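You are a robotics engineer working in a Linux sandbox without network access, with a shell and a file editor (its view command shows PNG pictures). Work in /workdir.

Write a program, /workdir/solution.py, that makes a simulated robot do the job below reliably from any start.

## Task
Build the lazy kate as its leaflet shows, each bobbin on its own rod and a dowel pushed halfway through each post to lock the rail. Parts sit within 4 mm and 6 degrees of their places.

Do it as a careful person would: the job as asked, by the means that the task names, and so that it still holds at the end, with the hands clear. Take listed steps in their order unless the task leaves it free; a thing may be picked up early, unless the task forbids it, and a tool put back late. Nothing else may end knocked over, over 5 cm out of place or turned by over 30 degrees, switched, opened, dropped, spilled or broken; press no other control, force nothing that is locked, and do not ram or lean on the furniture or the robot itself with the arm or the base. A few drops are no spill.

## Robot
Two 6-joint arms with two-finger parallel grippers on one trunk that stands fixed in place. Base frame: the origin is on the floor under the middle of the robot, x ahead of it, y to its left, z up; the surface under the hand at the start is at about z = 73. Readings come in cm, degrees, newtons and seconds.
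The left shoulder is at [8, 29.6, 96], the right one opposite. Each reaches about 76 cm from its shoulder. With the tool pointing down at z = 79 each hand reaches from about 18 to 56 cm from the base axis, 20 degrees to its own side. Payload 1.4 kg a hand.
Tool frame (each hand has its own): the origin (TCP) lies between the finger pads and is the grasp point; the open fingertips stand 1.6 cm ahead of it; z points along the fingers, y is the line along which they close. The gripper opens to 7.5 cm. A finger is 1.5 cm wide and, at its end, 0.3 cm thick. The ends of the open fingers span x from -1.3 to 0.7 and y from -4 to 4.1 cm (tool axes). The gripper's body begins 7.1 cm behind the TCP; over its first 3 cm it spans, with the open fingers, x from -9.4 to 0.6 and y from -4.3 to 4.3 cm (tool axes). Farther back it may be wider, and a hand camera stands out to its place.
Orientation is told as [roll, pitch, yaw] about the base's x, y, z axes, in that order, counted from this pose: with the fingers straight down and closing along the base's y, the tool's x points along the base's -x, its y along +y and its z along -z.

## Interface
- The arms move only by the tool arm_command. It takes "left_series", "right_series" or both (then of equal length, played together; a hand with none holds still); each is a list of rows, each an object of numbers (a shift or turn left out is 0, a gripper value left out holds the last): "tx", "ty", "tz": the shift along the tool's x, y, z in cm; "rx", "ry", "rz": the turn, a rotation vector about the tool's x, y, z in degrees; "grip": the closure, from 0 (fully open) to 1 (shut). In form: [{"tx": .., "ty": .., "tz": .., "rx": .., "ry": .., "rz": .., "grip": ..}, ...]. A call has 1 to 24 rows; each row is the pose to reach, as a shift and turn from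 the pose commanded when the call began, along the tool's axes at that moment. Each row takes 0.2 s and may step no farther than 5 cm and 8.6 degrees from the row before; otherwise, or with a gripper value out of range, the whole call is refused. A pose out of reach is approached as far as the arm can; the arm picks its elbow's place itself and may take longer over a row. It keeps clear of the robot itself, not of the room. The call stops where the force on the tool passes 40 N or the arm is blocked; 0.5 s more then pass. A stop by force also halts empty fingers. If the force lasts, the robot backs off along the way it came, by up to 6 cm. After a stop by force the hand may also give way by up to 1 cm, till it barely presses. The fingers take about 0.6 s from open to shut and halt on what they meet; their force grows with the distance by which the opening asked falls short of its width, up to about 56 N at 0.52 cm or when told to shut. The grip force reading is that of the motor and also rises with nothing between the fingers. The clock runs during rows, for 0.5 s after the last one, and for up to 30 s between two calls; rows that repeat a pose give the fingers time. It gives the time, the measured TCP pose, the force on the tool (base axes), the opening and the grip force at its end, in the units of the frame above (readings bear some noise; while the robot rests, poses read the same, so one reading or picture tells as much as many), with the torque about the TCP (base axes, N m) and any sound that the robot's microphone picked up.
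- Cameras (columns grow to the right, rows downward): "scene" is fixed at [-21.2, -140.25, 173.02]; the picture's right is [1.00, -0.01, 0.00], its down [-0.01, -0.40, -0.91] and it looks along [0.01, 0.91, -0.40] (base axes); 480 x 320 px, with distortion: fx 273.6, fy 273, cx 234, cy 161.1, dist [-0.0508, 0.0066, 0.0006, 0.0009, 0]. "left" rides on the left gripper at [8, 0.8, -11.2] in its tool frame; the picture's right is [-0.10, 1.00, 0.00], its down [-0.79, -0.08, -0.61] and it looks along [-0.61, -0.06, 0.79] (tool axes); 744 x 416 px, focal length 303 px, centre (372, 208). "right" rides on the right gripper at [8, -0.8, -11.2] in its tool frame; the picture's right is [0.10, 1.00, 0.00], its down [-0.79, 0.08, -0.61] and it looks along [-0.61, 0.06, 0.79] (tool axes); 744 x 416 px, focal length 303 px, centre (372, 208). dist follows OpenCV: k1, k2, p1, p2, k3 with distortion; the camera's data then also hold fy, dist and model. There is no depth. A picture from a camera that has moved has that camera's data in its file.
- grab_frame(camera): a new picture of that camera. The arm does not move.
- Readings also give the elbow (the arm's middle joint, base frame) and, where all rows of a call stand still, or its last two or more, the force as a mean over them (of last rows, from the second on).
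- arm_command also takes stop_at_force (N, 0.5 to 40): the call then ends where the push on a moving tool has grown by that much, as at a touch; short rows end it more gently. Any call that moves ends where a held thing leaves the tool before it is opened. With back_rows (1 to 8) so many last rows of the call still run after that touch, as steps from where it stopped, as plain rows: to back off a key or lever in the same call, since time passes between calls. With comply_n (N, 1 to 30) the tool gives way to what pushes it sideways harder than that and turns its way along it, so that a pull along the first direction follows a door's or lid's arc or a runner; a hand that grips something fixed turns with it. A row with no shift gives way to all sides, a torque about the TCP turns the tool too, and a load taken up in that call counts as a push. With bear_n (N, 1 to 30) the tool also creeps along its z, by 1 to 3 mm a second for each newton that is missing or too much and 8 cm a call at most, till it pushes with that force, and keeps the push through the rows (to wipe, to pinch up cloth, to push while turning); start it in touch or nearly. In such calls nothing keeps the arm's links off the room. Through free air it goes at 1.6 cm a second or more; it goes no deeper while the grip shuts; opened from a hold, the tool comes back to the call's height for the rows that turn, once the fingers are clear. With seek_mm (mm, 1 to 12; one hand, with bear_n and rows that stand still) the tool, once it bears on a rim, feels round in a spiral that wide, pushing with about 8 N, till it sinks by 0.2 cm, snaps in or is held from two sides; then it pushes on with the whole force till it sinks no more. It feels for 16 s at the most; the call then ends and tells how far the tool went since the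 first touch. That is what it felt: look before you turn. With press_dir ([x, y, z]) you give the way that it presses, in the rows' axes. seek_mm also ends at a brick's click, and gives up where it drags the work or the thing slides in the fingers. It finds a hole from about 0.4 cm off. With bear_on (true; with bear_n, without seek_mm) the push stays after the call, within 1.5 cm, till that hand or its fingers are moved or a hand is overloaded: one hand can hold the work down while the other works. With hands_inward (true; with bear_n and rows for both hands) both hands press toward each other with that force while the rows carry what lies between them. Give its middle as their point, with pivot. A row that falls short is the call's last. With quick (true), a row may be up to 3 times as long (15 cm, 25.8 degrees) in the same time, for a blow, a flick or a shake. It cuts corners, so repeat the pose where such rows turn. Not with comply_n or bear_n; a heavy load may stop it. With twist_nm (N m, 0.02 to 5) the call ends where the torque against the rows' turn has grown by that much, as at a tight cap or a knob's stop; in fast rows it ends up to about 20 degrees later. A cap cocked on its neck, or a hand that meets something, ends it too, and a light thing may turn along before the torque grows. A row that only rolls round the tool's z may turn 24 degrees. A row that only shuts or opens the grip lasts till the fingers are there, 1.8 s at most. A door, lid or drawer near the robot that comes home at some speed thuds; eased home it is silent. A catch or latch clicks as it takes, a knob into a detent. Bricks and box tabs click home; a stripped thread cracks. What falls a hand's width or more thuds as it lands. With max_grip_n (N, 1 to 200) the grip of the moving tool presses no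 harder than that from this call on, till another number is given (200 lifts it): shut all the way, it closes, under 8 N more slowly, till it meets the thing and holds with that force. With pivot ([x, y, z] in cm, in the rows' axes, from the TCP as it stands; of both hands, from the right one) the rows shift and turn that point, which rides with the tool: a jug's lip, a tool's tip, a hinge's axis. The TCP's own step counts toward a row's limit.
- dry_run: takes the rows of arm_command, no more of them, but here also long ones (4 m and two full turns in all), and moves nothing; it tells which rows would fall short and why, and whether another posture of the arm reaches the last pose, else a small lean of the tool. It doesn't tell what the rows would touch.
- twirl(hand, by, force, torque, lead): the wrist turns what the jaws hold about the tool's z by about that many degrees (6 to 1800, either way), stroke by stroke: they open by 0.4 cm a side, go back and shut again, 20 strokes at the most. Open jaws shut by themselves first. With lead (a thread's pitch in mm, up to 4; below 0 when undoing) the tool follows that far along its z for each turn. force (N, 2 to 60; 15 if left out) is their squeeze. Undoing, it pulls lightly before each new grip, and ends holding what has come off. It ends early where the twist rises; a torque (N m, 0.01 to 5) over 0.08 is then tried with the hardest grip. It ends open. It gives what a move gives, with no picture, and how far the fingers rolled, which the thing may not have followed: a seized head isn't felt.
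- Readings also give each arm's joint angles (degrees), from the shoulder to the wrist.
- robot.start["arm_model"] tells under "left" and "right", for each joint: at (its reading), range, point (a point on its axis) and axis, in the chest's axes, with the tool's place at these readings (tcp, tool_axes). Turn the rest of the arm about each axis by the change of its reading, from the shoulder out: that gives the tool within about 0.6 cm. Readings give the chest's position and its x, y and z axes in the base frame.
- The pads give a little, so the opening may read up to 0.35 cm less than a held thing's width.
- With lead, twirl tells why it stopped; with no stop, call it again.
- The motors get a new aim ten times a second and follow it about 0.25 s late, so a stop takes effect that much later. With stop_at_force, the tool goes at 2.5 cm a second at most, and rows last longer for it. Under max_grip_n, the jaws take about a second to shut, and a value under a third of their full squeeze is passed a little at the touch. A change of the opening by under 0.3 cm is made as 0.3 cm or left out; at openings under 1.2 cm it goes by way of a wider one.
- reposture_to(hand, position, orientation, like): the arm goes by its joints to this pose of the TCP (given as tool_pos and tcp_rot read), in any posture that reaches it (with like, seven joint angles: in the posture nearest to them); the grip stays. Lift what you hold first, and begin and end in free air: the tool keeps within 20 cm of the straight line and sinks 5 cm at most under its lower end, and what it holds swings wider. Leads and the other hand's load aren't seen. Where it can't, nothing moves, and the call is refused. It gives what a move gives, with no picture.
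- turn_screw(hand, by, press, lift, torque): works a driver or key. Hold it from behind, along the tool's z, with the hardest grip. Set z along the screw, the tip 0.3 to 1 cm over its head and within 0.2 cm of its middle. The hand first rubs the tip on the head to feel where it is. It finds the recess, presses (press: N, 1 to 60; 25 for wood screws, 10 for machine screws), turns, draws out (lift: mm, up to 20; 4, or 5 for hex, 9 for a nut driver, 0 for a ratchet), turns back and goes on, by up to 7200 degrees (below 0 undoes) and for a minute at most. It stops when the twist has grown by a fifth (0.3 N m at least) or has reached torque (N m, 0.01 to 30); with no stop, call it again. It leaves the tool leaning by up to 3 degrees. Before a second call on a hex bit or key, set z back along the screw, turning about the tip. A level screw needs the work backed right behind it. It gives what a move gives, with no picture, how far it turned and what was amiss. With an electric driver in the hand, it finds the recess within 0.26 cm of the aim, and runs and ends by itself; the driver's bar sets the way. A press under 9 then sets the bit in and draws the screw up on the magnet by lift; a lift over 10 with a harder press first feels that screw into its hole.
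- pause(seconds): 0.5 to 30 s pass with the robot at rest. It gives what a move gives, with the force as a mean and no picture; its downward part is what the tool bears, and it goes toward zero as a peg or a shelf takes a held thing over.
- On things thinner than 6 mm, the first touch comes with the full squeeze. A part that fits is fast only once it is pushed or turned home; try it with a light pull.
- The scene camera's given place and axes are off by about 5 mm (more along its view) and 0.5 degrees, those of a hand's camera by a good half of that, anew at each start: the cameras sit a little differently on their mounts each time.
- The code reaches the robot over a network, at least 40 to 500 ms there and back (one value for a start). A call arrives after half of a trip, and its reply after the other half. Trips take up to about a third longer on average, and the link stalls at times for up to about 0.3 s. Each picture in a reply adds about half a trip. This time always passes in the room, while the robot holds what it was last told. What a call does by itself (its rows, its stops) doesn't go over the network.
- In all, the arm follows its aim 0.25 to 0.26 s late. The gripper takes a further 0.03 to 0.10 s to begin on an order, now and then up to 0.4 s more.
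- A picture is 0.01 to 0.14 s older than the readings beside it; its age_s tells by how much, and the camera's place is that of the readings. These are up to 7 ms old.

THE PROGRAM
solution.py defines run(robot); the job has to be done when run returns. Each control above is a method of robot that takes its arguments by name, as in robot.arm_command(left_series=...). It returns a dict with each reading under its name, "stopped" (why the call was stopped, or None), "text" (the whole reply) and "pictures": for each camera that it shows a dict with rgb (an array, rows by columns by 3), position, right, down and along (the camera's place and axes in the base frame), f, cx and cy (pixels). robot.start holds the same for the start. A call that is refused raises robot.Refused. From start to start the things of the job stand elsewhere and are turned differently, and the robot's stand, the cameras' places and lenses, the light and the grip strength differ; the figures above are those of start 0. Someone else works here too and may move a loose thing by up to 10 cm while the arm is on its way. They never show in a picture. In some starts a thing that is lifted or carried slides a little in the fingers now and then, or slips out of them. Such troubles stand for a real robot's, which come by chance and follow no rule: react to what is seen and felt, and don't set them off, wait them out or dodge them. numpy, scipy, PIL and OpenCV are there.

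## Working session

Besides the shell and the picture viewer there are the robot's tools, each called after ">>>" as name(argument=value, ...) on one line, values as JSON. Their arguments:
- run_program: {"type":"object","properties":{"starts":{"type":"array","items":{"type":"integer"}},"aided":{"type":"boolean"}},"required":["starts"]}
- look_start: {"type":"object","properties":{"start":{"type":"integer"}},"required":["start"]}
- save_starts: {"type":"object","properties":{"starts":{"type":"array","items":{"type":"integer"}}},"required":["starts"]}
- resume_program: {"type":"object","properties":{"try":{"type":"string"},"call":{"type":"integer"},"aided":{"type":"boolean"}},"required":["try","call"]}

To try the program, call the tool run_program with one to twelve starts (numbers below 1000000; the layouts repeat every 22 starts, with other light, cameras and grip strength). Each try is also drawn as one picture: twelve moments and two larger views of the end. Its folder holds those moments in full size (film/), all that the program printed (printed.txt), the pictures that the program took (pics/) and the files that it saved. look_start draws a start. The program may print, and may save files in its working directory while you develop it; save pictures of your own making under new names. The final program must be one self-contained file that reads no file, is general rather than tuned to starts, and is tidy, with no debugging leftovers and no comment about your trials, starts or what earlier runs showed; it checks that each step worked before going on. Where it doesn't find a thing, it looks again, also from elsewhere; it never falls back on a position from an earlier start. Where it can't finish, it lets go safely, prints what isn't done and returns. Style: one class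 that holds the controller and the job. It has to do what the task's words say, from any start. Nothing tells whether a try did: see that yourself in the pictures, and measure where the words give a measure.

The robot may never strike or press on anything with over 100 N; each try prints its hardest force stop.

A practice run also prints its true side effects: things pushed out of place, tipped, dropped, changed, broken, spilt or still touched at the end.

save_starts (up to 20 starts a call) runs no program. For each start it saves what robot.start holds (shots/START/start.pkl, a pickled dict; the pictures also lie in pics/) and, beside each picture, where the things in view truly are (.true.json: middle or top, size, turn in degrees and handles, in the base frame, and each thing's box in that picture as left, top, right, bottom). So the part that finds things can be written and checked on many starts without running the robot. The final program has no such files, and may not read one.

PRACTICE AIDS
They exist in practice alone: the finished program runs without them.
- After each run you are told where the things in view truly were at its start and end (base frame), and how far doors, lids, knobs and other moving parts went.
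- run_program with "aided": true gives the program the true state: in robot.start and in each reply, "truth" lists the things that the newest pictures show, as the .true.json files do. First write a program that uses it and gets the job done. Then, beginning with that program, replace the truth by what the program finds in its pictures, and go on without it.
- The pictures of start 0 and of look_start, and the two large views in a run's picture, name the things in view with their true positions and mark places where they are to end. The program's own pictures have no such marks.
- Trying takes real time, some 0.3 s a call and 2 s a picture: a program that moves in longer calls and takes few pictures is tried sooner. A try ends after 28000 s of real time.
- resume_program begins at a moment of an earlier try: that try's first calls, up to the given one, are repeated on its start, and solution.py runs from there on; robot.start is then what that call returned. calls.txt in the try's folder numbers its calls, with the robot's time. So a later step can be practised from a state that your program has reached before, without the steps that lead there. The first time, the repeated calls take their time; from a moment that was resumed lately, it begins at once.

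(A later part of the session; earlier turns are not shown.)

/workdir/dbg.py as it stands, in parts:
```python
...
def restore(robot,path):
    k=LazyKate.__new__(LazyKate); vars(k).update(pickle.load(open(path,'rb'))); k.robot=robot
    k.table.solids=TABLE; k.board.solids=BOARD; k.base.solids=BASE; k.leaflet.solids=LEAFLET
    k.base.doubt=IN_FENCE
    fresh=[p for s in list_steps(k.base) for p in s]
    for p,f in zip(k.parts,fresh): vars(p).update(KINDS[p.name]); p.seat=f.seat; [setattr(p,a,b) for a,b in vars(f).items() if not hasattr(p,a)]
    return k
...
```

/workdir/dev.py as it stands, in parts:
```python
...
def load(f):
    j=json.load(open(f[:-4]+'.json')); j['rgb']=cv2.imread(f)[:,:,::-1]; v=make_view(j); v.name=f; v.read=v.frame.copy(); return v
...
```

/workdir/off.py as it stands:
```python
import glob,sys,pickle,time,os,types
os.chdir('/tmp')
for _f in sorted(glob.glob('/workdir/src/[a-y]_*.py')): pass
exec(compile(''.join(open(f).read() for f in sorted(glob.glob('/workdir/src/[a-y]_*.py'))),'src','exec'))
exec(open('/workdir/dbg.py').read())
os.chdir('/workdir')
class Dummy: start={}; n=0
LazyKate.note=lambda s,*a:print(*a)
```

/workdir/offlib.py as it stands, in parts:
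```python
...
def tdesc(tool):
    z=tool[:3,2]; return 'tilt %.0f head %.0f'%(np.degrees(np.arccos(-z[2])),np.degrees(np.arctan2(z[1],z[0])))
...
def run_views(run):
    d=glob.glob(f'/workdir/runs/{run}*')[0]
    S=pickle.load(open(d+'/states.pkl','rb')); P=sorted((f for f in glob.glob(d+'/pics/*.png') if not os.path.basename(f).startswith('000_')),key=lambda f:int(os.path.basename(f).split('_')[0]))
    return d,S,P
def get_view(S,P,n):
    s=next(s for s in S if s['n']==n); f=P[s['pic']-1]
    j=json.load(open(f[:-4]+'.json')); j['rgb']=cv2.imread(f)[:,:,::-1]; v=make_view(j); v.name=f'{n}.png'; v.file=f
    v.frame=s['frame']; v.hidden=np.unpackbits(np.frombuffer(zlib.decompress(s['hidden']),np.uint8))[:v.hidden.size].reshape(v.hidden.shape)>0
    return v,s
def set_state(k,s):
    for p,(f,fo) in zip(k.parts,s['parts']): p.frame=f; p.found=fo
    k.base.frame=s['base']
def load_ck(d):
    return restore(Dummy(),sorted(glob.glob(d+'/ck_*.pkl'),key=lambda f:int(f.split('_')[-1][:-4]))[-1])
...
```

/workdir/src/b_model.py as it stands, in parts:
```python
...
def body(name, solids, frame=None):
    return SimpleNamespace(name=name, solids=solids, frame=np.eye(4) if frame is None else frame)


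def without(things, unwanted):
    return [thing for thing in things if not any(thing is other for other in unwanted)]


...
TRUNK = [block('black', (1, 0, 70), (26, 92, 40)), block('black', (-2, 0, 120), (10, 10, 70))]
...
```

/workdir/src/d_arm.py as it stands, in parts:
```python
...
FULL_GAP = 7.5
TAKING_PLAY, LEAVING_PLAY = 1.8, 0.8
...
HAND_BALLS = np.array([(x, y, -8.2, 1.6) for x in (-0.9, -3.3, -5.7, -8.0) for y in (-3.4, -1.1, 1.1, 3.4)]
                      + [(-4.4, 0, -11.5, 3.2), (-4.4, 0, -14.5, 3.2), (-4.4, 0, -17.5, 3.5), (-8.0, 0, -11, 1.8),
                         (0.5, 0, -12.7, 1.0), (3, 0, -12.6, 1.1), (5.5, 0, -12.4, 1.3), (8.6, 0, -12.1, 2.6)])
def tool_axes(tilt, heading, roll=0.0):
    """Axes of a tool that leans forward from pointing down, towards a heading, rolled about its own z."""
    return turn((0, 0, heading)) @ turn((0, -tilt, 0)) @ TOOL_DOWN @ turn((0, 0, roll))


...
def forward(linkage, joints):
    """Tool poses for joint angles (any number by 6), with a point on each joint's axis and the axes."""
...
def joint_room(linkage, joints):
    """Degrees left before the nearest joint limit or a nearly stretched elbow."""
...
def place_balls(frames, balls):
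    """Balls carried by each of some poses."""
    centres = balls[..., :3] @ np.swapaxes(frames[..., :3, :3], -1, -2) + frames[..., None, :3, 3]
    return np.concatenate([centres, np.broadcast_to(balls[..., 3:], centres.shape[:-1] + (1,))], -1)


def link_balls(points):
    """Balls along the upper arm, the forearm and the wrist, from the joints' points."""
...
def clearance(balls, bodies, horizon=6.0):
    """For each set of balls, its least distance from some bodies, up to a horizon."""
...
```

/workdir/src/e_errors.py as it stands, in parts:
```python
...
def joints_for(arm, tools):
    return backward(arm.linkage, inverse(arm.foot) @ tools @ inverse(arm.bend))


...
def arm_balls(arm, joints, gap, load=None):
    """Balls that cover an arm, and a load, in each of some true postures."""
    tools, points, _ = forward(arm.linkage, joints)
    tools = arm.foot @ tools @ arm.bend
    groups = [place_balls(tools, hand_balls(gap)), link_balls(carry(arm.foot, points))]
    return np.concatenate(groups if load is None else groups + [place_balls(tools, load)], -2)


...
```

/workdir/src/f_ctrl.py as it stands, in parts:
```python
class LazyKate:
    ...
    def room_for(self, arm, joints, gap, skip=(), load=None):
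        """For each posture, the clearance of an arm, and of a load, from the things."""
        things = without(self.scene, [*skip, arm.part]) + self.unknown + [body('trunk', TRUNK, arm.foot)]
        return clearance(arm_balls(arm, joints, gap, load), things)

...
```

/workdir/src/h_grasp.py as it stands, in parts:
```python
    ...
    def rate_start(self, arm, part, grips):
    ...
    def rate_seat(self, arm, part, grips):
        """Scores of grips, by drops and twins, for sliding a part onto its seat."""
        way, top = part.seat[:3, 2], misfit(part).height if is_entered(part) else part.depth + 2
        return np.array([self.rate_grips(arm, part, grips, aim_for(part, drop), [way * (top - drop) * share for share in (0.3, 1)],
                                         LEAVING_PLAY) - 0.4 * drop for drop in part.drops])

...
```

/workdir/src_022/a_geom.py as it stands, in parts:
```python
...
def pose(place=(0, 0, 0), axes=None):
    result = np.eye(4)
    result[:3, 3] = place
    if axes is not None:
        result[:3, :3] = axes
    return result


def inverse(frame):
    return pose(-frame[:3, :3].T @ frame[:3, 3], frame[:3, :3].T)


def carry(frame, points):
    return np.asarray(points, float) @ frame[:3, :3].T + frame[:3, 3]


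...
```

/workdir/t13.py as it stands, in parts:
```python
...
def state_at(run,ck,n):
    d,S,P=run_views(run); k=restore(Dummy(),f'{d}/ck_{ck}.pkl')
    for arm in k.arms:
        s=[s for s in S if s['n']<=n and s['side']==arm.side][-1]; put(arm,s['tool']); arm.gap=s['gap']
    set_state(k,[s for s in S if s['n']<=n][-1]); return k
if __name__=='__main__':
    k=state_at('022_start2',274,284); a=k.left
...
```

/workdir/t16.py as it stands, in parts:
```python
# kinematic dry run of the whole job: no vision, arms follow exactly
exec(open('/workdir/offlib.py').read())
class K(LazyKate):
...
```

```bash
cd /workdir && grep -l "robot's body" runs/*/notes.txt; grep -h "robot's body\|out of reach" runs/*/notes.txt | cut -c1-220 | awk '{k=$7 $8 $9; if(k!=p)print; p=k}' | head -20; tail -3 runs/023_start4/calls.txt | cut -c1-300; ls runs/023_start4 | head -30; cat > t17.py <<'E'
__name__='x'
exec(open('/workdir/t13.py').read())
k=state_at('023_start4',266,270); a=k.right
print(inverse(a.foot)[:3,3],a.joints,tdesc(a.tool))
print(a.linkage)
k.parts[8].found=False
last=carry(k.parts[8].frame,k.parts[8].middle); print(last)
E
python t17.py; python - <<'E'
import pickle
s=pickle.load(open('/workdir/shots/4/start.pkl','rb'))
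print([k for k in s]); print(s['text'][:1500])
E
```

```text
runs/023_start4/notes.txt
[285] t=438.9 left n=24  tool=[-22.34  26.21  49.01] F=[0.3, 0.1, -3.0] gap=4.74 left hand out of reach, approached as far as the arm can: row 16 (row 16: the arm can't take that pose from this posture; short by 0.9 cm a
[122] t=172.7 left n=1 {'max_grip_n': 200} tool=[ 2.01 -7.77  7.81] F=[-0.5, 0.2, 0.0] gap=1.42 left hand out of reach, approached as far as the arm can: row 1 (row 1: the arm can't take that pose from this posture; shor
[271] t=410.7 right n=11  tool=[-12.48 -38.34  19.22] F=[1.4, -0.9, 1.8] gap=7.49 right hand out of reach, approached as far as the arm can: row 6 (row 6: the arm would meet the robot's body; short by 1.1 cm and 2.0 degr
[272] t=411.6 right n=6  tool=[-12.48 -38.34  19.22] F=[1.0, 0.1, 0.0] gap=7.49 right hand out of reach, approached as far as the arm can: row 1 (row 1: the arm would meet the robot's body; short by 1.7 cm and 3.0 degree
[273] t=412.5 right n=6  tool=[-12.48 -38.34  19.21] F=[0.7, 0.3, 1.3] gap=7.49 right hand out of reach, approached as far as the arm can: row 1 (row 1: the arm would meet the robot's body; short by 1.8 cm and 3.0 degree
[274] t=413.5 right n=6  tool=[-12.49 -38.34  19.21] F=[1.6, -0.1, 0.8] gap=7.49 right hand out of reach, approached as far as the arm can: row 1 (row 1: the arm would meet the robot's body; short by 1.8 cm and 3.0 degre
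[275] t=414.4 right n=6  tool=[-12.49 -38.34  19.21] F=[0.8, -0.7, 0.4] gap=7.49 right hand out of reach, approached as far as the arm can: row 1 (row 1: the arm would meet the robot's body; short by 1.7 cm and 3.0 degre
[276] t=415.3 right n=6  tool=[-12.5  -38.34  19.2 ] F=[0.8, -0.7, 0.4] gap=7.49 right hand out of reach, approached as far as the arm can: row 1 (row 1: the arm would meet the robot's body; short by 1.9 cm and 3.0 degre
[277] t=416.2 right n=6  tool=[-12.59 -38.32  19.21] F=[1.4, -0.9, 1.1] gap=7.49 right hand out of reach, approached as far as the arm can: row 1 (row 1: the arm would meet the robot's body; short by 1.6 cm and 3.0 degre
[278] t=417.1 right n=6  tool=[-12.59 -38.32  19.21] F=[1.1, -0.3, 0.5] gap=7.49 right hand out of reach, approached as far as the arm can: row 1 (row 1: the arm would meet the robot's body; short by 1.8 cm and 3.0 degre
[279] t=418.1 right n=6  tool=[-12.6  -38.32  19.2 ] F=[1.4, -1.3, 0.9] gap=7.49 right hand out of reach, approached as far as the arm can: row 1 (row 1: the arm would meet the robot's body; short by 1.8 cm and 3.0 degre
[280] t=419.0 right n=6  tool=[-12.6  -38.32  19.2 ] F=[1.6, 0.2, 0.9] gap=7.49 right hand out of reach, approached as far as the arm can: row 1 (row 1: the arm would meet the robot's body; short by 1.8 cm and 3.0 degree
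[281] t=419.9 right n=6  tool=[-12.6  -38.32  19.19] F=[1.7, -1.0, 0.3] gap=7.49 right hand out of reach, approached as far as the arm can: row 1 (row 1: the arm would meet the robot's body; short by 1.8 cm and 3.0 degre
[282] t=420.8 right n=6  tool=[-12.61 -38.32  19.19] F=[1.4, 0.3, 0.1] gap=7.49 right hand out of reach, approached as far as the arm can: row 1 (row 1: the arm would meet the robot's body; short by 1.7 cm and 3.0 degree
[283] t=421.8 right n=6  tool=[-12.61 -38.32  19.19] F=[0.9, -0.6, 0.9] gap=7.49 right hand out of reach, approached as far as the arm can: row 1 (row 1: the arm would meet the robot's body; short by 1.8 cm and 3.0 degre
[284] t=422.7 right n=6  tool=[-12.61 -38.32  19.18] F=[2.0, -0.2, 1.0] gap=7.49 right hand out of reach, approached as far as the arm can: row 1 (row 1: the arm would meet the robot's body; short by 1.8 cm and 3.0 degre
284 422.7 s arm_command
285 424.7 s arm_command
286 427.9 s arm_command
calls.txt
ck_111.pkl
ck_138.pkl
ck_165.pkl
ck_198.pkl
ck_232.pkl
ck_266.pkl
ck_45.pkl
ck_6.pkl
ck_80.pkl
film
film.png
notes.txt
pics
printed.txt
solution.py
states.pkl
[41.23  7.96 72.45] [ -6.05  -9.89  60.81 -93.42   4.17   4.44] tilt 44 head 1
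namespace(foot=array([  6.  , -30.01,  91.91]), links=array([[  2.  ,  -0.  ,   4.09],
       [  0.  ,   0.  ,  26.4 ],
       [ 24.5 ,   0.01,   6.  ],
       [ -0.01,  -0.  ,  -7.41],
       [ -4.39,   0.01, -16.62]]), limits=array([[-148.,  173.],
       [ -88.,  118.],
       [ -88.,   85.],
       [-178.,   -2.],
       [ -88.,   88.],
       [-118.,  118.]]))
[ -0.54 -40.19   5.09]
['stopped', 'text', 'time', 'left_tool_pos', 'left_tcp_rot', 'left_wrist_force', 'left_moment', 'left_finger_gap', 'left_grip_force', 'left_joint angles', 'left_elbow', 'right_tool_pos', 'right_tcp_rot', 'right_wrist_force', 'right_moment', 'right_finger_gap', 'right_grip_force', 'right_joint angles', 'right_elbow', 'chest position', 'chest axes', 'pictures', 'arm_model']
time: 0.0
left_tool_pos: [31.62, 23.84, 102.74]
left_tcp_rot: [-0.4, -0.6, -0.3]
left_wrist_force: [-0.6, -0.5, 0.6]
left_moment: [-0.02, -0.02, 0.01]
left_finger_gap: 7.49
left_grip_force: 0.0
left_joint angles: [11.4, 7.7, 0.0, 85.4, 86.2, 89.7, 11.2]
left_elbow: [11.5, 28.92, 122.21]
right_tool_pos: [27.29, 0.7, 96.27]
right_tcp_rot: [0.4, 0.1, 0.2]
right_wrist_force: [-0.2, -1.0, -0.5]
right_moment: [-0.01, 0.01, 0.0]
right_finger_gap: 7.49
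right_grip_force: 0.1
right_joint angles: [49.9, 28.9, 0.0, 72.2, 78.7, 89.6, 49.7]
right_elbow: [15.49, -18.72, 119.1]
chest position: [0.0, -0.01, 96.0]
chest axes: [[1.0, -0.0002, 0.0], [0.0002, 1.0, 0.0], [0.0, 0.0, 1.0]]
```

```bash
cd /workdir && cat > t17.py <<'E'
__name__='x'
exec(open('/workdir/t13.py').read())
k=state_at('023_start4',266,270); a=k.right
def selfroom(a,j):
    tools,pts,_=forward(a.linkage,j)
    hand=np.concatenate([place_balls(tools,HAND_BALLS),link_balls(pts)[...,-3:,:]],-2)
    out=[]
    for sh in (-0.15,0,0.25,0.5):
        c=pts[...,1,:]*(1-sh)+pts[...,2,:]*sh
        d=np.linalg.norm(hand[...,:3]-c[...,None,:],axis=-1)-hand[...,3]
        out.append((d.min(-1).round(1),d.argmin(-1)))
    return out
S=run_views('023_start4/')[1] if 0 else pickle.load(open('/workdir/runs/023_start4/states.pkl','rb'))
t=a.tool.copy()
for tilt in (44,35,25,50,60):
    t=pose((-12.48,-38.34,19.22),tool_axes(tilt,0)); j=joints_for(a,t); print(tilt,j,selfroom(a,j),joint_room(a.linkage,j))
import json
print(open('/workdir/runs/023_start4/calls.txt').read()[-200:])
# all postures visited
for r in sorted(glob.glob('/workdir/runs/023_*')):
    k=load_ck(r); S=pickle.load(open(r+'/states.pkl','rb'))
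    for arm in k.arms:
        J=joints_for(arm,np.array([s['tool'] for s in S if s['side']==arm.side])); o=selfroom(arm,J)
        m=np.min([x[0] for x in o],0); i=m.argmin(); print(r[-10:],arm.side,[x[0].min() for x in o],J[i].round(0))
E
python t17.py
```

```text
44 [ -1.22 -40.37  61.19 -63.07   0.48   0.39] [(1.9, 23), (3.8, 23), (9.4, 23), (13.1, 24)] 23.808051744729696
35 [ -1.13 -30.86  53.48 -55.86   0.35   0.37] [(4.5, 23), (4.6, 23), (8.6, 23), (14.3, 23)] 31.5179252551768
25 [ -1.04 -20.67  44.99 -47.56   0.23   0.34] [(7.7, 23), (6.6, 23), (8.2, 23), (12.8, 23)] 40.014878257812555
50 [ -1.3  -46.96  66.35 -67.63   0.59   0.4 ] [(0.6, 23), (3.8, 23), (10.1, 23), (12.0, 24)] 18.653015953309833
60 [ -1.47 -58.7   74.92 -74.46   0.82   0.38] [(1.1, 23), (5.0, 23), (7.6, 24), (10.3, 24)] 10.07870924818127
command
279 418.1 s arm_command
280 419.0 s arm_command
281 419.9 s arm_command
282 420.8 s arm_command
283 421.8 s arm_command
284 422.7 s arm_command
285 424.7 s arm_command
286 427.9 s arm_command

023_start1 left [9.8, 9.2, 8.4, 10.7] [ -26.  -31.   72. -105.  -17.   -8.]
023_start1 right [12.4, 13.4, 11.8, 12.8] [ 11. -13.  63. -93.  24.  23.]
23_start11 left [10.3, 11.7, 12.5, 11.0] [  3.   3.  56. -83.  -1.  -1.]
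23_start11 right [19.8, 18.4, 15.1, 13.9] [ 10.  -1.  10. -27.  -3.  -9.]
23_start12 left [14.6, 14.3, 12.7, 13.4] [ -6.  10.  24. -38.   0.   6.]
23_start12 right [15.7, 13.7, 12.1, 13.0] [   3.   12.   62. -137.   -1.   -1.]
23_start15 left [13.2, 13.2, 11.9, 10.7] [ 10. -15.  18. -18.  -5. -19.]
23_start15 right [11.6, 13.6, 12.0, 12.9] [ 19. -13.  62. -97.  -3.  -3.]
23_start17 left [9.6, 10.3, 12.7, 13.8] [ 18.   6.  50. -71.  -0.  -3.]
23_start17 right [9.8, 9.9, 11.4, 10.9] [ 52. -21.  53. -44. -14. -49.]
023_start3 left [12.1, 12.9, 11.5, 12.6] [ -24.   18.   64. -154.   24.    7.]
023_start3 right [11.5, 12.6, 13.8, 14.1] [ 20.   4.  55. -81.  -8. -19.]
023_start4 left [7.4, 8.5, 12.6, 14.1] [ 19.   1.  54. -69.   2.  10.]
023_start4 right [11.3, 13.2, 11.6, 11.4] [ -6. -10.  61. -93.   4.   4.]
023_start5 left [9.0, 9.7, 8.9, 11.0] [  1. -33.  71. -94. -39. -22.]
023_start5 right [8.1, 10.0, 12.0, 11.1] [ -4.  -1.  60. -82.   2.   4.]
023_start6 left [8.5, 9.5, 10.7, 10.9] [ 14.   4.  52. -70.   1.   2.]
023_start6 right [6.4, 6.8, 6.8, 7.1] [-25. -17.  52. -58.  -8. -17.]
023_start7 left [15.1, 14.8, 12.2, 10.9] [ 11. -14.  17. -17.  -5. -19.]
023_start7 right [6.4, 7.1, 9.4, 11.0] [ -3. -25.  53. -62.  -7. -10.]
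023_start8 left [15.8, 14.4, 12.6, 13.3] [ -17.   17.   60. -102.   39.   53.]
023_start8 right [7.4, 7.6, 8.5, 10.8] [ 11. -14.  52. -55.  -8. -24.]
023_start9 left [8.4, 9.3, 11.7, 13.5] [  7.   2.  53. -70.   2.   7.]
023_start9 right [10.7, 12.9, 10.6, 10.5] [  1. -15.  22. -25.  -0.  -0.]
```

View /workdir/runs/023_start4/film.png

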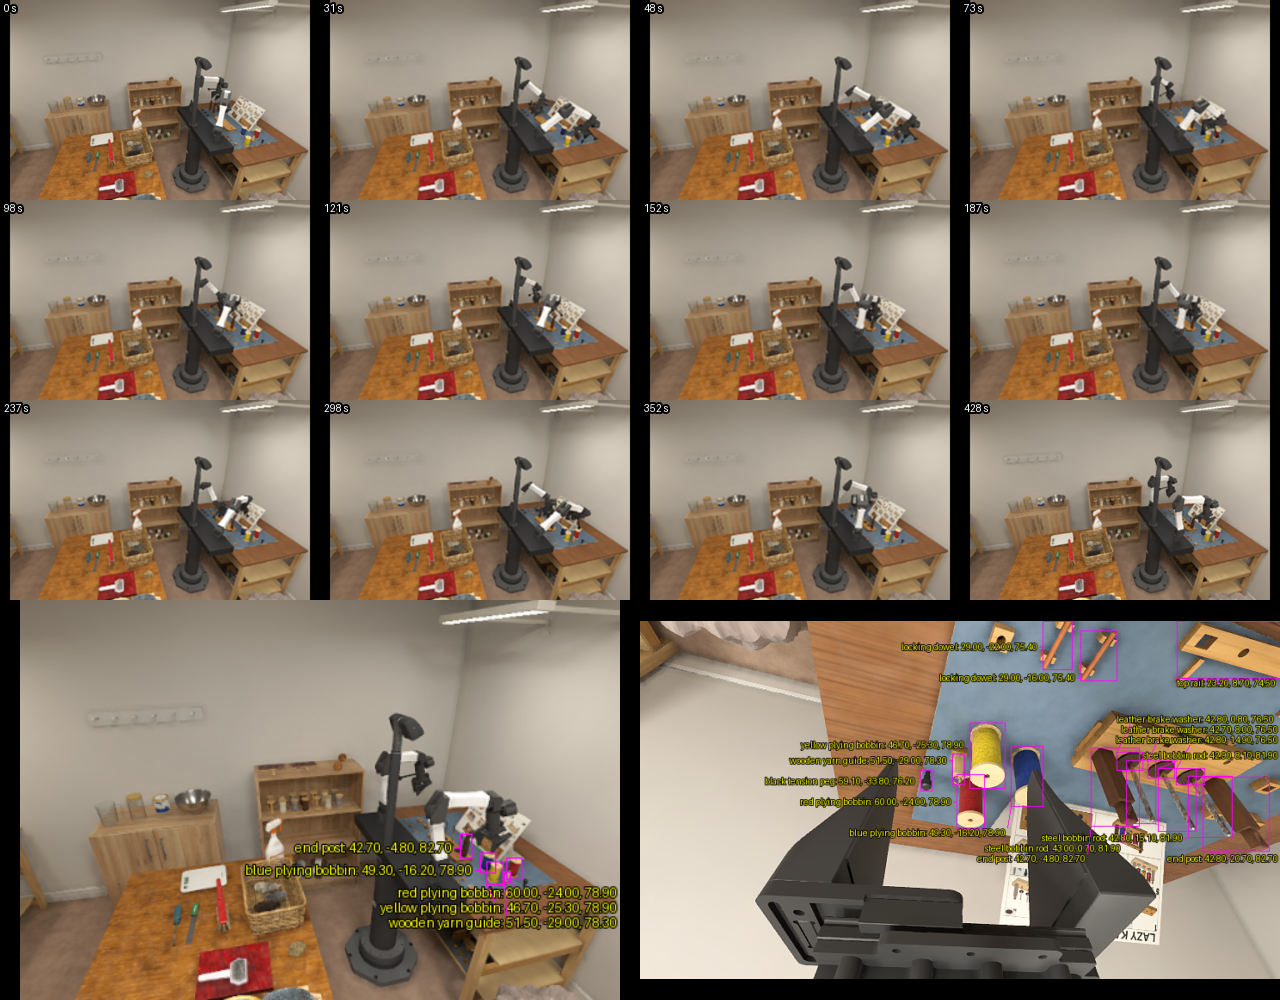

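```bash
cd /workdir && cat > t17.py <<'E'
__name__='x'
exec(open('/workdir/t13.py').read())
def why(k,arm,part,grips,frame,path,play):
    tools = (frame @ part.twins @ grips.poses[:, None]).reshape(-1, 4, 4)
    gaps = np.minimum(grips.widths + play, FULL_GAP).repeat(len(part.twins))
    stations = [tools, tools @ pose((0, 0, -2.5)), tools @ pose((0, 0, -5))] + [pose(shift) @ tools for shift in path]
    sl=np.min([joint_room(arm.linkage,joints_for(arm,s)) for s in stations],0)
    rm=np.array([k.room_for(arm,joints_for(arm,s),gaps,[part]) for s in stations])
    ok=np.flatnonzero(sl>2); o=ok[np.argsort(-rm.min(0)[ok])][:4]
    for i in o:
        j=joints_for(arm,tools[i][None]); b=arm_balls(arm,j,gaps[i])
        near=sorted((float(clearance(b,[t])[0]),t.name) for t in without(k.scene,[part])+[body('trunk',TRUNK,arm.foot)])[:2]
        print('   ',arm.side,'grip',i//len(part.twins),tools[i][:3,3],tdesc(tools[i]),'slack %.0f'%sl[i],rm[:,i],near)
if 1:
  for run,ck,n,i in (('023_start15',385,393,11),('023_start8',356,360,10),('023_start1',351,419,11)):
    d=f'/workdir/runs/{run}'; S=pickle.load(open(d+'/states.pkl','rb')); k=restore(Dummy(),f'{d}/ck_{ck}.pkl'); set_state(k,[s for s in S if s['n']<=n][-1])
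    p=k.parts[i]; print(run,carry(p.frame,p.middle),p.frame[:3,:3].T,inverse(k.left.foot)[:3,3])
    for q in k.parts[8:12]+k.parts[14:15]: print('  ',q.name,carry(q.frame,q.middle))
    for arm in k.arms:
        print(arm.side,'start',np.isfinite(k.rate_start(arm,p,p.grips)).any(1).nonzero()[0],'seat',np.isfinite(k.rate_seat(arm,p,p.grips)).any((0,2)).nonzero()[0])
        why(k,arm,p,p.grips,p.frame,[3*Z],TAKING_PLAY)
E
python t17.py
```

```text
023_start15 [-17.18  -4.18   1.05] [[ 0.93 -0.02  0.37]
 [ 0.02  1.    0.01]
 [-0.37  0.    0.93]] [44.66 -2.04 73.64]
   yellow bobbin [ 1.36 -0.11  7.9 ]
   blue bobbin [ 1.29 -7.13  7.9 ]
   red bobbin [1.24 6.93 7.9 ]
   rail [-17.18  -4.18   1.05]
   peg [-14.05 -34.96   2.26]
left start [] seat [ 1  2  3  5  6  7 10 11 14 15 18 21]
    left grip 4 [-17.5    2.82   2.3 ] tilt 22 head -1 slack 58 [-0.18  1.63  2.53  2.79] [(-0.17919395902084714, 'board'), (0.7208060409791528, 'table')]
    left grip 12 [-17.58  -0.68   2.28] tilt 22 head -1 slack 53 [-0.2   1.53  2.45  2.68] [(-0.19889597750998902, 'board'), (0.7011040224900109, 'table')]
    left grip 19 [-17.66  -4.18   2.26] tilt 22 head -1 slack 48 [-0.22  1.43  2.37  2.58] [(-0.2185978995679785, 'board'), (0.6814021004320214, 'table')]
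    left grip 25 [-17.74  -7.68   2.24] tilt 22 head -1 slack 42 [-0.24  1.33  2.29  2.48] [(-0.23829975194393851, 'board'), (0.6617002480560614, 'table')]
right start [] seat [ 1  2  3  6  7 10 11 14 15 18 21]
    right grip 31 [-17.5    2.82   2.3 ] tilt 22 head -1 slack 55 [-0.18  2.17  4.02  2.82] [(-0.17914323196129736, 'board'), (0.7208567680387026, 'table')]
    right grip 25 [-17.58  -0.68   2.28] tilt 22 head -1 slack 59 [-0.2   2.16  3.95  2.8 ] [(-0.1988450928542205, 'board'), (0.7011549071457794, 'table')]
    right grip 19 [-17.66  -4.18   2.26] tilt 22 head -1 slack 52 [-0.22  2.16  3.87  2.78] [(-0.2185470378606376, 'board'), (0.6814529621393624, 'table')]
    right grip 12 [-17.74  -7.68   2.24] tilt 22 head -1 slack 44 [-0.24  2.16  3.79  2.76] [(-0.23824910318791773, 'board'), (0.6617508968120822, 'table')]
023_start8 [  8.85 -51.82   1.66] [[ 0.   -0.02  1.  ]
 [-1.   -0.09  0.  ]
 [ 0.09 -1.   -0.02]] [46.42 -6.97 73.02]
   yellow bobbin [ 1.25 -0.03  7.9 ]
   blue bobbin [ 1.21 -7.14  7.9 ]
   red bobbin [  8.85 -51.82   1.66]
   rail [-12.42  -4.66   1.22]
   peg [ 11.08 -18.03   2.31]
left start [] seat [ 1  2  3  4  5  6  8  9 10 11 12 13]
right start [] seat [ 1  2  3  4  5  6  8  9 10 11 12 13]
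    right grip 13 [  8.41 -47.03   2.63] tilt 4 head -85 slack 2 [0.46 1.63 3.37 1.97] [(0.45672962034553066, 'guide'), (1.903112506377646, 'table')]
    right grip 16 [  8.85 -51.82   1.66] tilt 32 head -60 slack 36 [0.08 2.11 3.63 2.03] [(0.07612987255825485, 'table'), (0.9108489824984791, 'guide')]
    right grip 15 [  8.85 -51.82   1.66] tilt 20 head -39 slack 13 [0.04 2.38 4.73 3.04] [(0.042003546028449995, 'table'), (3.4706289630518783, 'guide')]
    right grip 6 [  8.41 -47.09   1.73] tilt 4 head -85 slack 2 [-0.17  1.29  2.66  1.52] [(-0.16505787081692458, 'guide'), (1.0054160061373596, 'table')]
023_start1 [12.02 -7.67  0.48] [[-0.99  0.13 -0.02]
 [-0.13 -0.99  0.  ]
 [-0.02  0.01  1.  ]] [45.46  3.4  73.73]
   yellow bobbin [ 1.27 -0.03  7.9 ]
   blue bobbin [ 1.29 -7.13  7.9 ]
   red bobbin [1.17 6.9  7.9 ]
   rail [12.02 -7.67  0.48]
   peg [ 13.69 -40.83   2.26]
left start [] seat [ 1  2  3  5  6  7  9 10 11 13 14 15 18 21 24 27 28 30 31 33]
right start [] seat [ 2  3  6  7 10 11 14 15]
    right grip 6 [ 11.01 -15.25   1.63] tilt 30 head 81 slack 15 [-0.04  2.13  3.37  2.76] [(-0.03942602027270356, 'board'), (0.8605739797272964, 'table')]
    right grip 14 [ 11.46 -11.78   1.62] tilt 30 head 81 slack 2 [-0.05  2.12  3.14  2.73] [(-0.048780847473540806, 'board'), (0.8512191525264592, 'table')]
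    right grip 7 [ 10.98 -15.52   1.42] tilt 45 head 81 slack 30 [-0.11  1.66  0.19  2.76] [(-0.1097588507554895, 'board'), (0.7902411492445107, 'table')]
    right grip 15 [ 11.43 -12.05   1.41] tilt 45 head 81 slack 25 [-0.12  1.65  2.86  2.88] [(-0.1191135242515525, 'board'), (0.7808864757484473, 'table')]
```

```bash
cd /workdir && for s in 5 7; do echo == $s; grep -nE "STEP|PLAN|TROUBLE|CONFIRM|SLID|GRIP|OFF|held|STOP" runs/023_start$s/notes.txt | awk '/STEP (dowel)/{f++} f>1' | cut -c1-220 | head -24; tail -4 runs/023_start$s/printed.txt | cut -c1-200; done
```

```text
== 5
1195:[529] STEP dowel ck_529.pkl t=880.6 cpu=73
1205:[533] PLAN dowel right 8.2 grip [0.82 0.   3.98] toolz [ 0.42  0.   -0.91] drop 2.3 stop None
1219:[542] SLID [ 0.8  -0.03 -1.3   0.24  3.74 -0.16] 8 16
1220:[542] held own dowel True 0.93 29 [-0.15 -0.01  0.1   0.    0.56  0.11]
1221:[542] TROUBLE no hand can get at the dowel
1228:[545] TROUBLE no hand can get at the dowel
1233:[547] TROUBLE no hand can get at the dowel
1238:[549] TROUBLE no hand can get at the dowel
1243:[551] TROUBLE no hand can get at the dowel
1248:[553] TROUBLE no hand can get at the dowel
1253:[555] TROUBLE no hand can get at the dowel
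1258:[557] TROUBLE no hand can get at the dowel
1263:[559] TROUBLE no hand can get at the dowel
1268:[561] TROUBLE no hand can get at the dowel
1273:[563] TROUBLE no hand can get at the dowel
1278:[565] TROUBLE no hand can get at the dowel
1283:[567] TROUBLE no hand can get at the dowel
1288:[569] TROUBLE no hand can get at the dowel
Could not set the part down: no hand can get at the dowel.
Could not set the part down: no hand can get at the dowel.
Could not set the part down: no hand can get at the dowel.
calls 573 real 733 cpu 97
== 7
1261:[552] STEP dowel ck_552.pkl t=982.9 cpu=73
1271:[556] PLAN dowel right 8.1 grip [0.82 0.   3.98] toolz [ 0.42  0.   -0.91] drop 2.3 stop None
1284:[564] SLID [ 1.91  0.04 -0.76 -2.67 39.48 -0.15] 9 68
1285:[564] held own dowel True 0.93 112 [-0.16 -0.02  0.14 -0.28  0.01  0.1 ]
1286:[564] TROUBLE no hand can get at the dowel
1293:[567] TROUBLE no hand can get at the dowel
1298:[569] TROUBLE no hand can get at the dowel
1303:[571] TROUBLE no hand can get at the dowel
1308:[573] TROUBLE no hand can get at the dowel
1313:[575] TROUBLE no hand can get at the dowel
1318:[577] TROUBLE no hand can get at the dowel
1323:[579] TROUBLE no hand can get at the dowel
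1328:[581] TROUBLE no hand can get at the dowel
1333:[583] TROUBLE no hand can get at the dowel
1338:[585] TROUBLE no hand can get at the dowel
1343:[587] TROUBLE no hand can get at the dowel
1348:[589] TROUBLE no hand can get at the dowel
1353:[591] TROUBLE no hand can get at the dowel
Could not set the part down: no hand can get at the dowel.
Could not set the part down: no hand can get at the dowel.
Could not set the part down: no hand can get at the dowel.
calls 595 real 823 cpu 98
```

```bash
cd /workdir && for s in 3 6 12; do echo == $s; grep -nE "STEP|TROUBLE|SLID|GRIP|STOP|CONFIRM.*False" runs/023_start$s/notes.txt | cut -c1-150 ; done
```

```text
== 3
15:[6] STEP post ck_6.pkl t=9.3 cpu=1
191:[55] STEP post ck_55.pkl t=107.5 cpu=14
228:[74] t=150.0 left n=14 {'stop_at_force': 12} tool=[ 1.84 12.88 12.66] F=[-2.1, -0.1, 0.5] gap=2.7 STOP stopped in row 12 (left hand): the force on
242:[80] t=176.0 left n=9 {'stop_at_force': 15} tool=[ 1.47 12.94 14.46] F=[-0.4, 0.3, 2.8] gap=2.7 STOP stopped in row 9 (left hand): the force on th
252:[85] SLID [-0.04 -0.01  0.23  0.54  8.23  0.84] 30 99
266:[89] t=191.2 left n=14 {'stop_at_force': 12} tool=[ 1.78 12.84 12.65] F=[-1.9, 0.5, 2.4] gap=2.7 STOP stopped in row 13 (left hand): the force on 
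290:[100] SLID [ 0.28  0.05  0.13 -0.41 17.07 -0.01] 11 78
299:[103] SLID [ 0.97 -0.02  0.17  1.25 10.04  0.46] -1 77
350:[122] STEP rod ck_122.pkl t=255.9 cpu=24
417:[153] STEP rod ck_153.pkl t=314.2 cpu=27
482:[183] STEP rod ck_183.pkl t=368.0 cpu=30
555:[216] STEP washer ck_216.pkl t=429.3 cpu=34
625:[248] STEP washer ck_248.pkl t=490.3 cpu=38
707:[285] STEP washer ck_285.pkl t=563.0 cpu=42
740:[303] SLID [ 0.56  0.02 -0.13  0.84 -1.12  0.31] -3 43
782:[319] STEP yellow bobbin ck_319.pkl t=630.5 cpu=46
854:[353] STEP blue bobbin ck_353.pkl t=699.8 cpu=52
921:[384] STEP red bobbin ck_384.pkl t=762.9 cpu=58
985:[415] STEP rail ck_415.pkl t=822.3 cpu=63
1050:[442] t=880.8 left n=11 {'stop_at_force': 12} tool=[ 1.44 -0.25 17.79] F=[-3.0, 3.1, -0.3] gap=2.94 STOP stopped in row 5 (left hand): the force 
1066:[448] t=890.7 left n=23 {'stop_at_force': 12} tool=[ 1.61 -0.34 17.73] F=[0.6, 2.3, 5.0] gap=2.94 STOP stopped in row 11 (left hand): the force o
1105:[466] t=919.0 left n=11 {'stop_at_force': 12} tool=[ 1.41  0.37 16.75] F=[2.7, 1.5, 2.8] gap=2.94 STOP stopped in row 8 (left hand): the force on
1121:[472] t=928.6 left n=23 {'stop_at_force': 12} tool=[ 1.38  0.21 16.86] F=[-5.3, 4.1, 1.6] gap=2.94 STOP stopped in row 12 (left hand): the force 
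1137:[478] t=939.8 left n=23 {'stop_at_force': 12} tool=[ 1.5   0.06 16.74] F=[0.4, 5.4, 14.4] gap=2.94 STOP stopped in row 17 (left hand): the force 
1171:[495] t=968.7 left n=11 {'stop_at_force': 12} tool=[ 1.36  3.66 16.11] F=[-5.9, 1.8, -0.2] gap=2.91 STOP stopped in row 10 (left hand): the force
1182:[500] SLID [-0.14 -0.13 -0.22  0.56  6.83  0.66] -47 78
1205:[509] STEP dowel ck_509.pkl t=994.3 cpu=84
1399:[598] STEP dowel ck_598.pkl t=1159.8 cpu=97
1556:[671] STEP peg ck_671.pkl t=1309.7 cpu=107
1574:[681] SLID [-0.04  0.05 -0.56  0.73 -2.76 -1.38] 2 44
1631:[709] t=1395.2 left n=14 {'stop_at_force': 12} tool=[-3.35  9.94  6.09] F=[-2.4, -1.8, 2.1] gap=2.05 STOP stopped in row 12 (left hand): the forc
1645:[715] t=1413.4 left n=16 {'stop_at_force': 12} tool=[-2.95  9.98  4.56] F=[-10.2, -1.6, 13.7] gap=2.03 STOP stopped in row 16 (left hand): the fo
1659:[721] STEP guide ck_721.pkl t=1419.7 cpu=116
1697:[740] t=1464.7 right n=14 {'stop_at_force': 12} tool=[-3.27 -3.63  7.93] F=[-2.7, -2.8, 0.8] gap=1.68 STOP stopped in row 13 (right hand): the fo
1700:[742] SLID [ 0.04  0.1   0.01 -0.02 -0.82 -0.08] 11 21
1734:[756] STEP inspection ck_756.pkl t=1508.4 cpu=126
== 6
15:[6] STEP post ck_6.pkl t=8.2 cpu=1
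120:[37] SLID [  1.67   0.02   0.82   0.75 -10.14   0.45] 64 113
152:[49] SLID [ 0.36 -0.01  0.48 -0.    5.4   0.13] 70 124
224:[77] STEP post ck_77.pkl t=127.2 cpu=15
261:[96] t=161.5 left n=14 {'stop_at_force': 12} tool=[ 1.36 12.8  12.66] F=[1.1, -0.8, 1.7] gap=2.72 STOP stopped in row 13 (left hand): the force on
268:[99] t=165.9 left n=6 {'bear_n': 12, 'seek_mm': 4} tool=[ 1.43 12.72 11.07] F=[-1.2, 0.4, 2.8] gap=2.72 STOP stopped in row 6 (left hand): it sank
289:[108] STEP rod ck_108.pkl t=172.4 cpu=18
327:[127] t=209.7 left n=14 {'stop_at_force': 12} tool=[ 1.33 -7.17  9.38] F=[-3.1, 3.7, 3.0] gap=0.68 STOP stopped in row 13 (left hand): the force o
334:[130] t=216.9 left n=6 {'bear_n': 12, 'seek_mm': 4} tool=[ 1.53 -7.51  7.76] F=[-1.3, 2.0, 3.1] gap=0.68 STOP stopped in row 6 (left hand): it san
355:[139] STEP rod ck_139.pkl t=224.0 cpu=22
391:[157] t=255.2 left n=14 {'stop_at_force': 12} tool=[ 1.41 -0.3   9.36] F=[-3.1, 1.4, 0.7] gap=0.67 STOP stopped in row 13 (left hand): the force o
398:[160] t=263.8 left n=6 {'bear_n': 12, 'seek_mm': 4} tool=[ 1.46 -0.44  7.6 ] F=[0.3, 0.9, 3.3] gap=0.67 STOP stopped in row 6 (left hand): it sank
419:[169] STEP rod ck_169.pkl t=270.5 cpu=25
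476:[196] STEP washer ck_196.pkl t=312.8 cpu=28
564:[235] STEP washer ck_235.pkl t=369.0 cpu=33
589:[249] SLID [-0.29  0.02  0.34 -0.05 -0.05  0.35] 25 39
640:[270] STEP washer ck_270.pkl t=424.7 cpu=37
713:[305] STEP yellow bobbin ck_305.pkl t=485.5 cpu=42
797:[342] STEP blue bobbin ck_342.pkl t=550.4 cpu=49
862:[371] STEP red bobbin ck_371.pkl t=595.5 cpu=53
930:[403] STEP rail ck_403.pkl t=650.9 cpu=58
1027:[441] STEP dowel ck_441.pkl t=704.3 cpu=65
1184:[514] STEP dowel ck_514.pkl t=808.2 cpu=73
1300:[570] STEP peg ck_570.pkl t=898.8 cpu=78
1342:[592] SLID [ 0.05  0.01  0.03  0.02 -3.9   0.35] 26 41
1369:[602] STEP guide ck_602.pkl t=947.9 cpu=81
1436:[635] STEP inspection ck_635.pkl t=1001.6 cpu=86
== 12
15:[6] STEP post ck_6.pkl t=9.0 cpu=2
150:[48] STEP post ck_48.pkl t=70.5 cpu=12
208:[76] STEP rod ck_76.pkl t=110.4 cpu=15
268:[105] STEP rod ck_105.pkl t=152.2 cpu=17
304:[123] t=182.2 left n=14 {'stop_at_force': 12} tool=[ 1.59 -0.13  9.19] F=[1.3, 0.6, -0.6] gap=0.68 STOP stopped in row 14 (left hand): the force o
332:[135] STEP rod ck_135.pkl t=207.5 cpu=20
362:[152] SLID [ 0.05  0.01  0.29 -0.82 -3.83 -1.47] 2 20
397:[165] STEP washer ck_165.pkl t=247.5 cpu=23
462:[195] STEP washer ck_195.pkl t=292.5 cpu=28
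527:[226] STEP washer ck_226.pkl t=338.8 cpu=31
591:[256] STEP yellow bobbin ck_256.pkl t=383.7 cpu=35
661:[287] STEP blue bobbin ck_287.pkl t=432.9 cpu=40
732:[320] STEP red bobbin ck_320.pkl t=484.6 cpu=45
805:[355] STEP rail ck_355.pkl t=539.9 cpu=52
877:[385] t=586.4 left n=12 {'stop_at_force': 12} tool=[ 1.47 -0.38 17.55] F=[0.7, 1.4, 2.2] gap=2.96 STOP stopped in row 6 (left hand): the force on 
893:[391] t=592.7 left n=23 {'stop_at_force': 12} tool=[ 1.63 -0.44 17.56] F=[0.8, 1.2, 6.6] gap=2.96 STOP stopped in row 10 (left hand): the force on
909:[397] t=599.8 left n=23 {'stop_at_force': 12} tool=[ 1.69 -0.71 17.52] F=[-0.3, 5.1, 12.7] gap=2.96 STOP stopped in row 15 (left hand): the force 
942:[413] t=616.6 left n=11 {'stop_at_force': 12} tool=[ 1.48  0.29 16.83] F=[3.5, 1.1, 3.3] gap=2.96 STOP stopped in row 7 (left hand): the force on 
958:[419] t=622.4 left n=23 {'stop_at_force': 12} tool=[ 1.48  0.31 16.89] F=[1.7, 2.3, 4.3] gap=2.96 STOP stopped in row 8 (left hand): the force on 
974:[425] t=630.2 left n=23 {'stop_at_force': 12} tool=[ 1.57  0.05 16.78] F=[-0.7, 4.5, 11.8] gap=2.96 STOP stopped in row 18 (left hand): the force 
1007:[441] t=648.0 left n=11 {'stop_at_force': 12} tool=[ 1.47  0.18 16.65] F=[3.3, 0.0, 3.2] gap=2.96 STOP stopped in row 7 (left hand): the force on
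1039:[453] STEP dowel ck_453.pkl t=660.9 cpu=70
1186:[522] STEP dowel ck_522.pkl t=758.9 cpu=78
1284:[569] t=826.1 left n=23 {'stop_at_force': 12} tool=[-2.98 12.72 15.92] F=[-2.3, 0.9, 3.9] gap=0.56 STOP stopped in row 21 (left hand): the force 
1312:[581] STEP peg ck_581.pkl t=838.0 cpu=84
1369:[608] STEP guide ck_608.pkl t=875.5 cpu=87
1434:[640] STEP inspection ck_640.pkl t=923.6 cpu=91
```

```bash
cd /workdir && sed -n 1205,1222p runs/023_start5/notes.txt | cut -c1-200; sed -n 1271,1287p runs/023_start7/notes.txt | cut -c1-200; cat > show2.py <<'E'
# show2.py RUN partidx n...  -> raw crops with the estimate at the NEXT state drawn
exec(open('/workdir/offlib.py').read())
def rv(run):
    d=f'/workdir/runs/{run}'
    S=pickle.load(open(d+'/states.pkl','rb')); P=sorted((f for f in glob.glob(d+'/pics/*.png') if not os.path.basename(f).startswith('000_')),key=lambda f:int(os.path.basename(f).split('_')[0]))
    return d,S,P
if __name__=='__main__':
    ims=[]
    for spec in sys.argv[1:]:
        run,n=spec.split(':')[:2]; d,S,P=rv(run); v,s=get_view(S,P,int(n)); im=cv2.imread(v.file)
        if len(spec.split(':'))>2:
            x0,y0,x1,y1=map(int,spec.split(':')[2].split(',')); im=cv2.resize(im[y0:y1,x0:x1],(744,416),interpolation=cv2.INTER_CUBIC)
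        cv2.putText(im,f'{run}:{n} {s["side"]}',(5,18),0,0.6,(0,255,255),2); ims.append(im)
    while len(ims)%2: ims.append(ims[0]*0)
    cv2.imwrite('/workdir/v/m.png',np.vstack([np.hstack(ims[i:i+2]) for i in range(0,len(ims),2)]))
E
sed -i "s#d=glob.glob(f'/workdir/runs/{run}\*')\[0\]#d=sorted(glob.glob(f'/workdir/runs/{run}*'))[0]#" offlib.py; sed -i 's#/workdir/runs/\$1\*/notes.txt#$(ls -d /workdir/runs/$1* | head -1)/notes.txt#' lg; cat lg
python show2.py 023_start5:538:193,120,551,320 023_start5:542:193,120,551,320 023_start7:560:193,120,551,320 023_start7:564:193,120,551,320
```

```text
[533] PLAN dowel right 8.2 grip [0.82 0.   3.98] toolz [ 0.42  0.   -0.91] drop 2.3 stop None
[533] route right 0 0.0 2
[534] t=891.7 right n=10  tool=[-16.1  -29.78   7.28] F=[0.7, 1.2, -1.1] gap=1.36 
[535] t=892.8 right n=1 {'max_grip_n': 200} tool=[-16.08 -29.74   7.31] F=[-1.5, 0.3, 0.0] gap=2.46 
[536] anchor right 0.93 188 [-0.02  0.1  -0.01  0.01  0.11 -0.25]
[536] sight dowel True 0.76 70 [ 0.07  0.   -0.03 -0.    1.    0.06] scan
[537] t=895.1 right n=5  tool=[-14.34 -30.18   4.68] F=[-2.4, 0.7, 1.4] gap=2.46 
[538] anchor right 0.93 180 [-0.    0.12 -0.04 -0.09  0.02 -0.15]
[538] sight dowel True 0.75 80 [ 0.02  0.03 -0.03 -0.    0.75  0.12] scan
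[539] t=897.5 right n=6 {'stop_at_force': 15} tool=[-13.1  -30.22   2.24] F=[-2.2, -0.4, 1.0] gap=2.46 
[539] miss [ 0.09  0.25 -0.14]
[540] t=898.7 right n=1 {'max_grip_n': 200} tool=[-12.96 -30.14   2.29] F=[0.1, 1.4, 1.3] gap=0.56 
[541] t=900.8 right n=7  tool=[-12.88 -30.07   5.16] F=[0.3, -0.4, -1.9] gap=0.56 
[542] anchor right 0.97 190 [-0.01  0.06 -0.03  0.04 -0.01 -0.15]
[542] SLID [ 0.8  -0.03 -1.3   0.24  3.74 -0.16] 8 16
[542] held own dowel True 0.93 29 [-0.15 -0.01  0.1   0.    0.56  0.11]
[542] TROUBLE no hand can get at the dowel
[542] route right 0 0.0 2
[556] PLAN dowel right 8.1 grip [0.82 0.   3.98] toolz [ 0.42  0.   -0.91] drop 2.3 stop None
[556] route right 0 0.0 2
[557] t=995.3 right n=15  tool=[-15.62 -30.01   7.32] F=[2.7, 0.1, -1.3] gap=2.46 
[558] anchor right 0.92 195 [-0.07  0.09 -0.04 -0.04  0.03 -0.24]
[558] sight dowel True 0.67 72 [ 0.05  0.01 -0.03 -0.    0.91  0.09] 
[559] t=997.8 right n=5  tool=[-14.31 -30.04   4.76] F=[-1.9, 0.0, 1.7] gap=2.46 
[560] anchor right 0.9 184 [-0.05  0.11 -0.03 -0.08 -0.05 -0.05]
[560] sight dowel True 0.78 82 [ 0.03  0.02 -0.03 -0.    0.85  0.12] scan
[561] t=1000.5 right n=6 {'stop_at_force': 15} tool=[-13.17 -30.03   2.31] F=[-2.9, -0.7, 1.7] gap=2.46 
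[561] miss [ 0.06  0.05 -0.04]
[562] t=1001.8 right n=1 {'max_grip_n': 200} tool=[-13.14 -30.07   2.3 ] F=[-1.9, -0.2, 1.0] gap=0.55 
[563] t=1004.0 right n=7  tool=[-13.18 -30.03   5.24] F=[-0.3, -0.1, -3.2] gap=0.55 
[564] anchor right 0.97 184 [-0.03  0.07 -0.03 -0.05 -0.06 -0.23]
[564] SLID [ 1.91  0.04 -0.76 -2.67 39.48 -0.15] 9 68
[564] held own dowel True 0.93 112 [-0.16 -0.02  0.14 -0.28  0.01  0.1 ]
[564] TROUBLE no hand can get at the dowel
[564] route right 0 0.0 2
#!/bin/bash
grep -E "STEP|SURVEY|PLAN|CONFIRM|TROUBLE|SLID|GRIP F|ERR|OFF|miss|Traceback|Error|STOP${2:+|$2}" $(ls -d /workdir/runs/$1* | head -1)/notes.txt | cut -c1-${W:-210}
```

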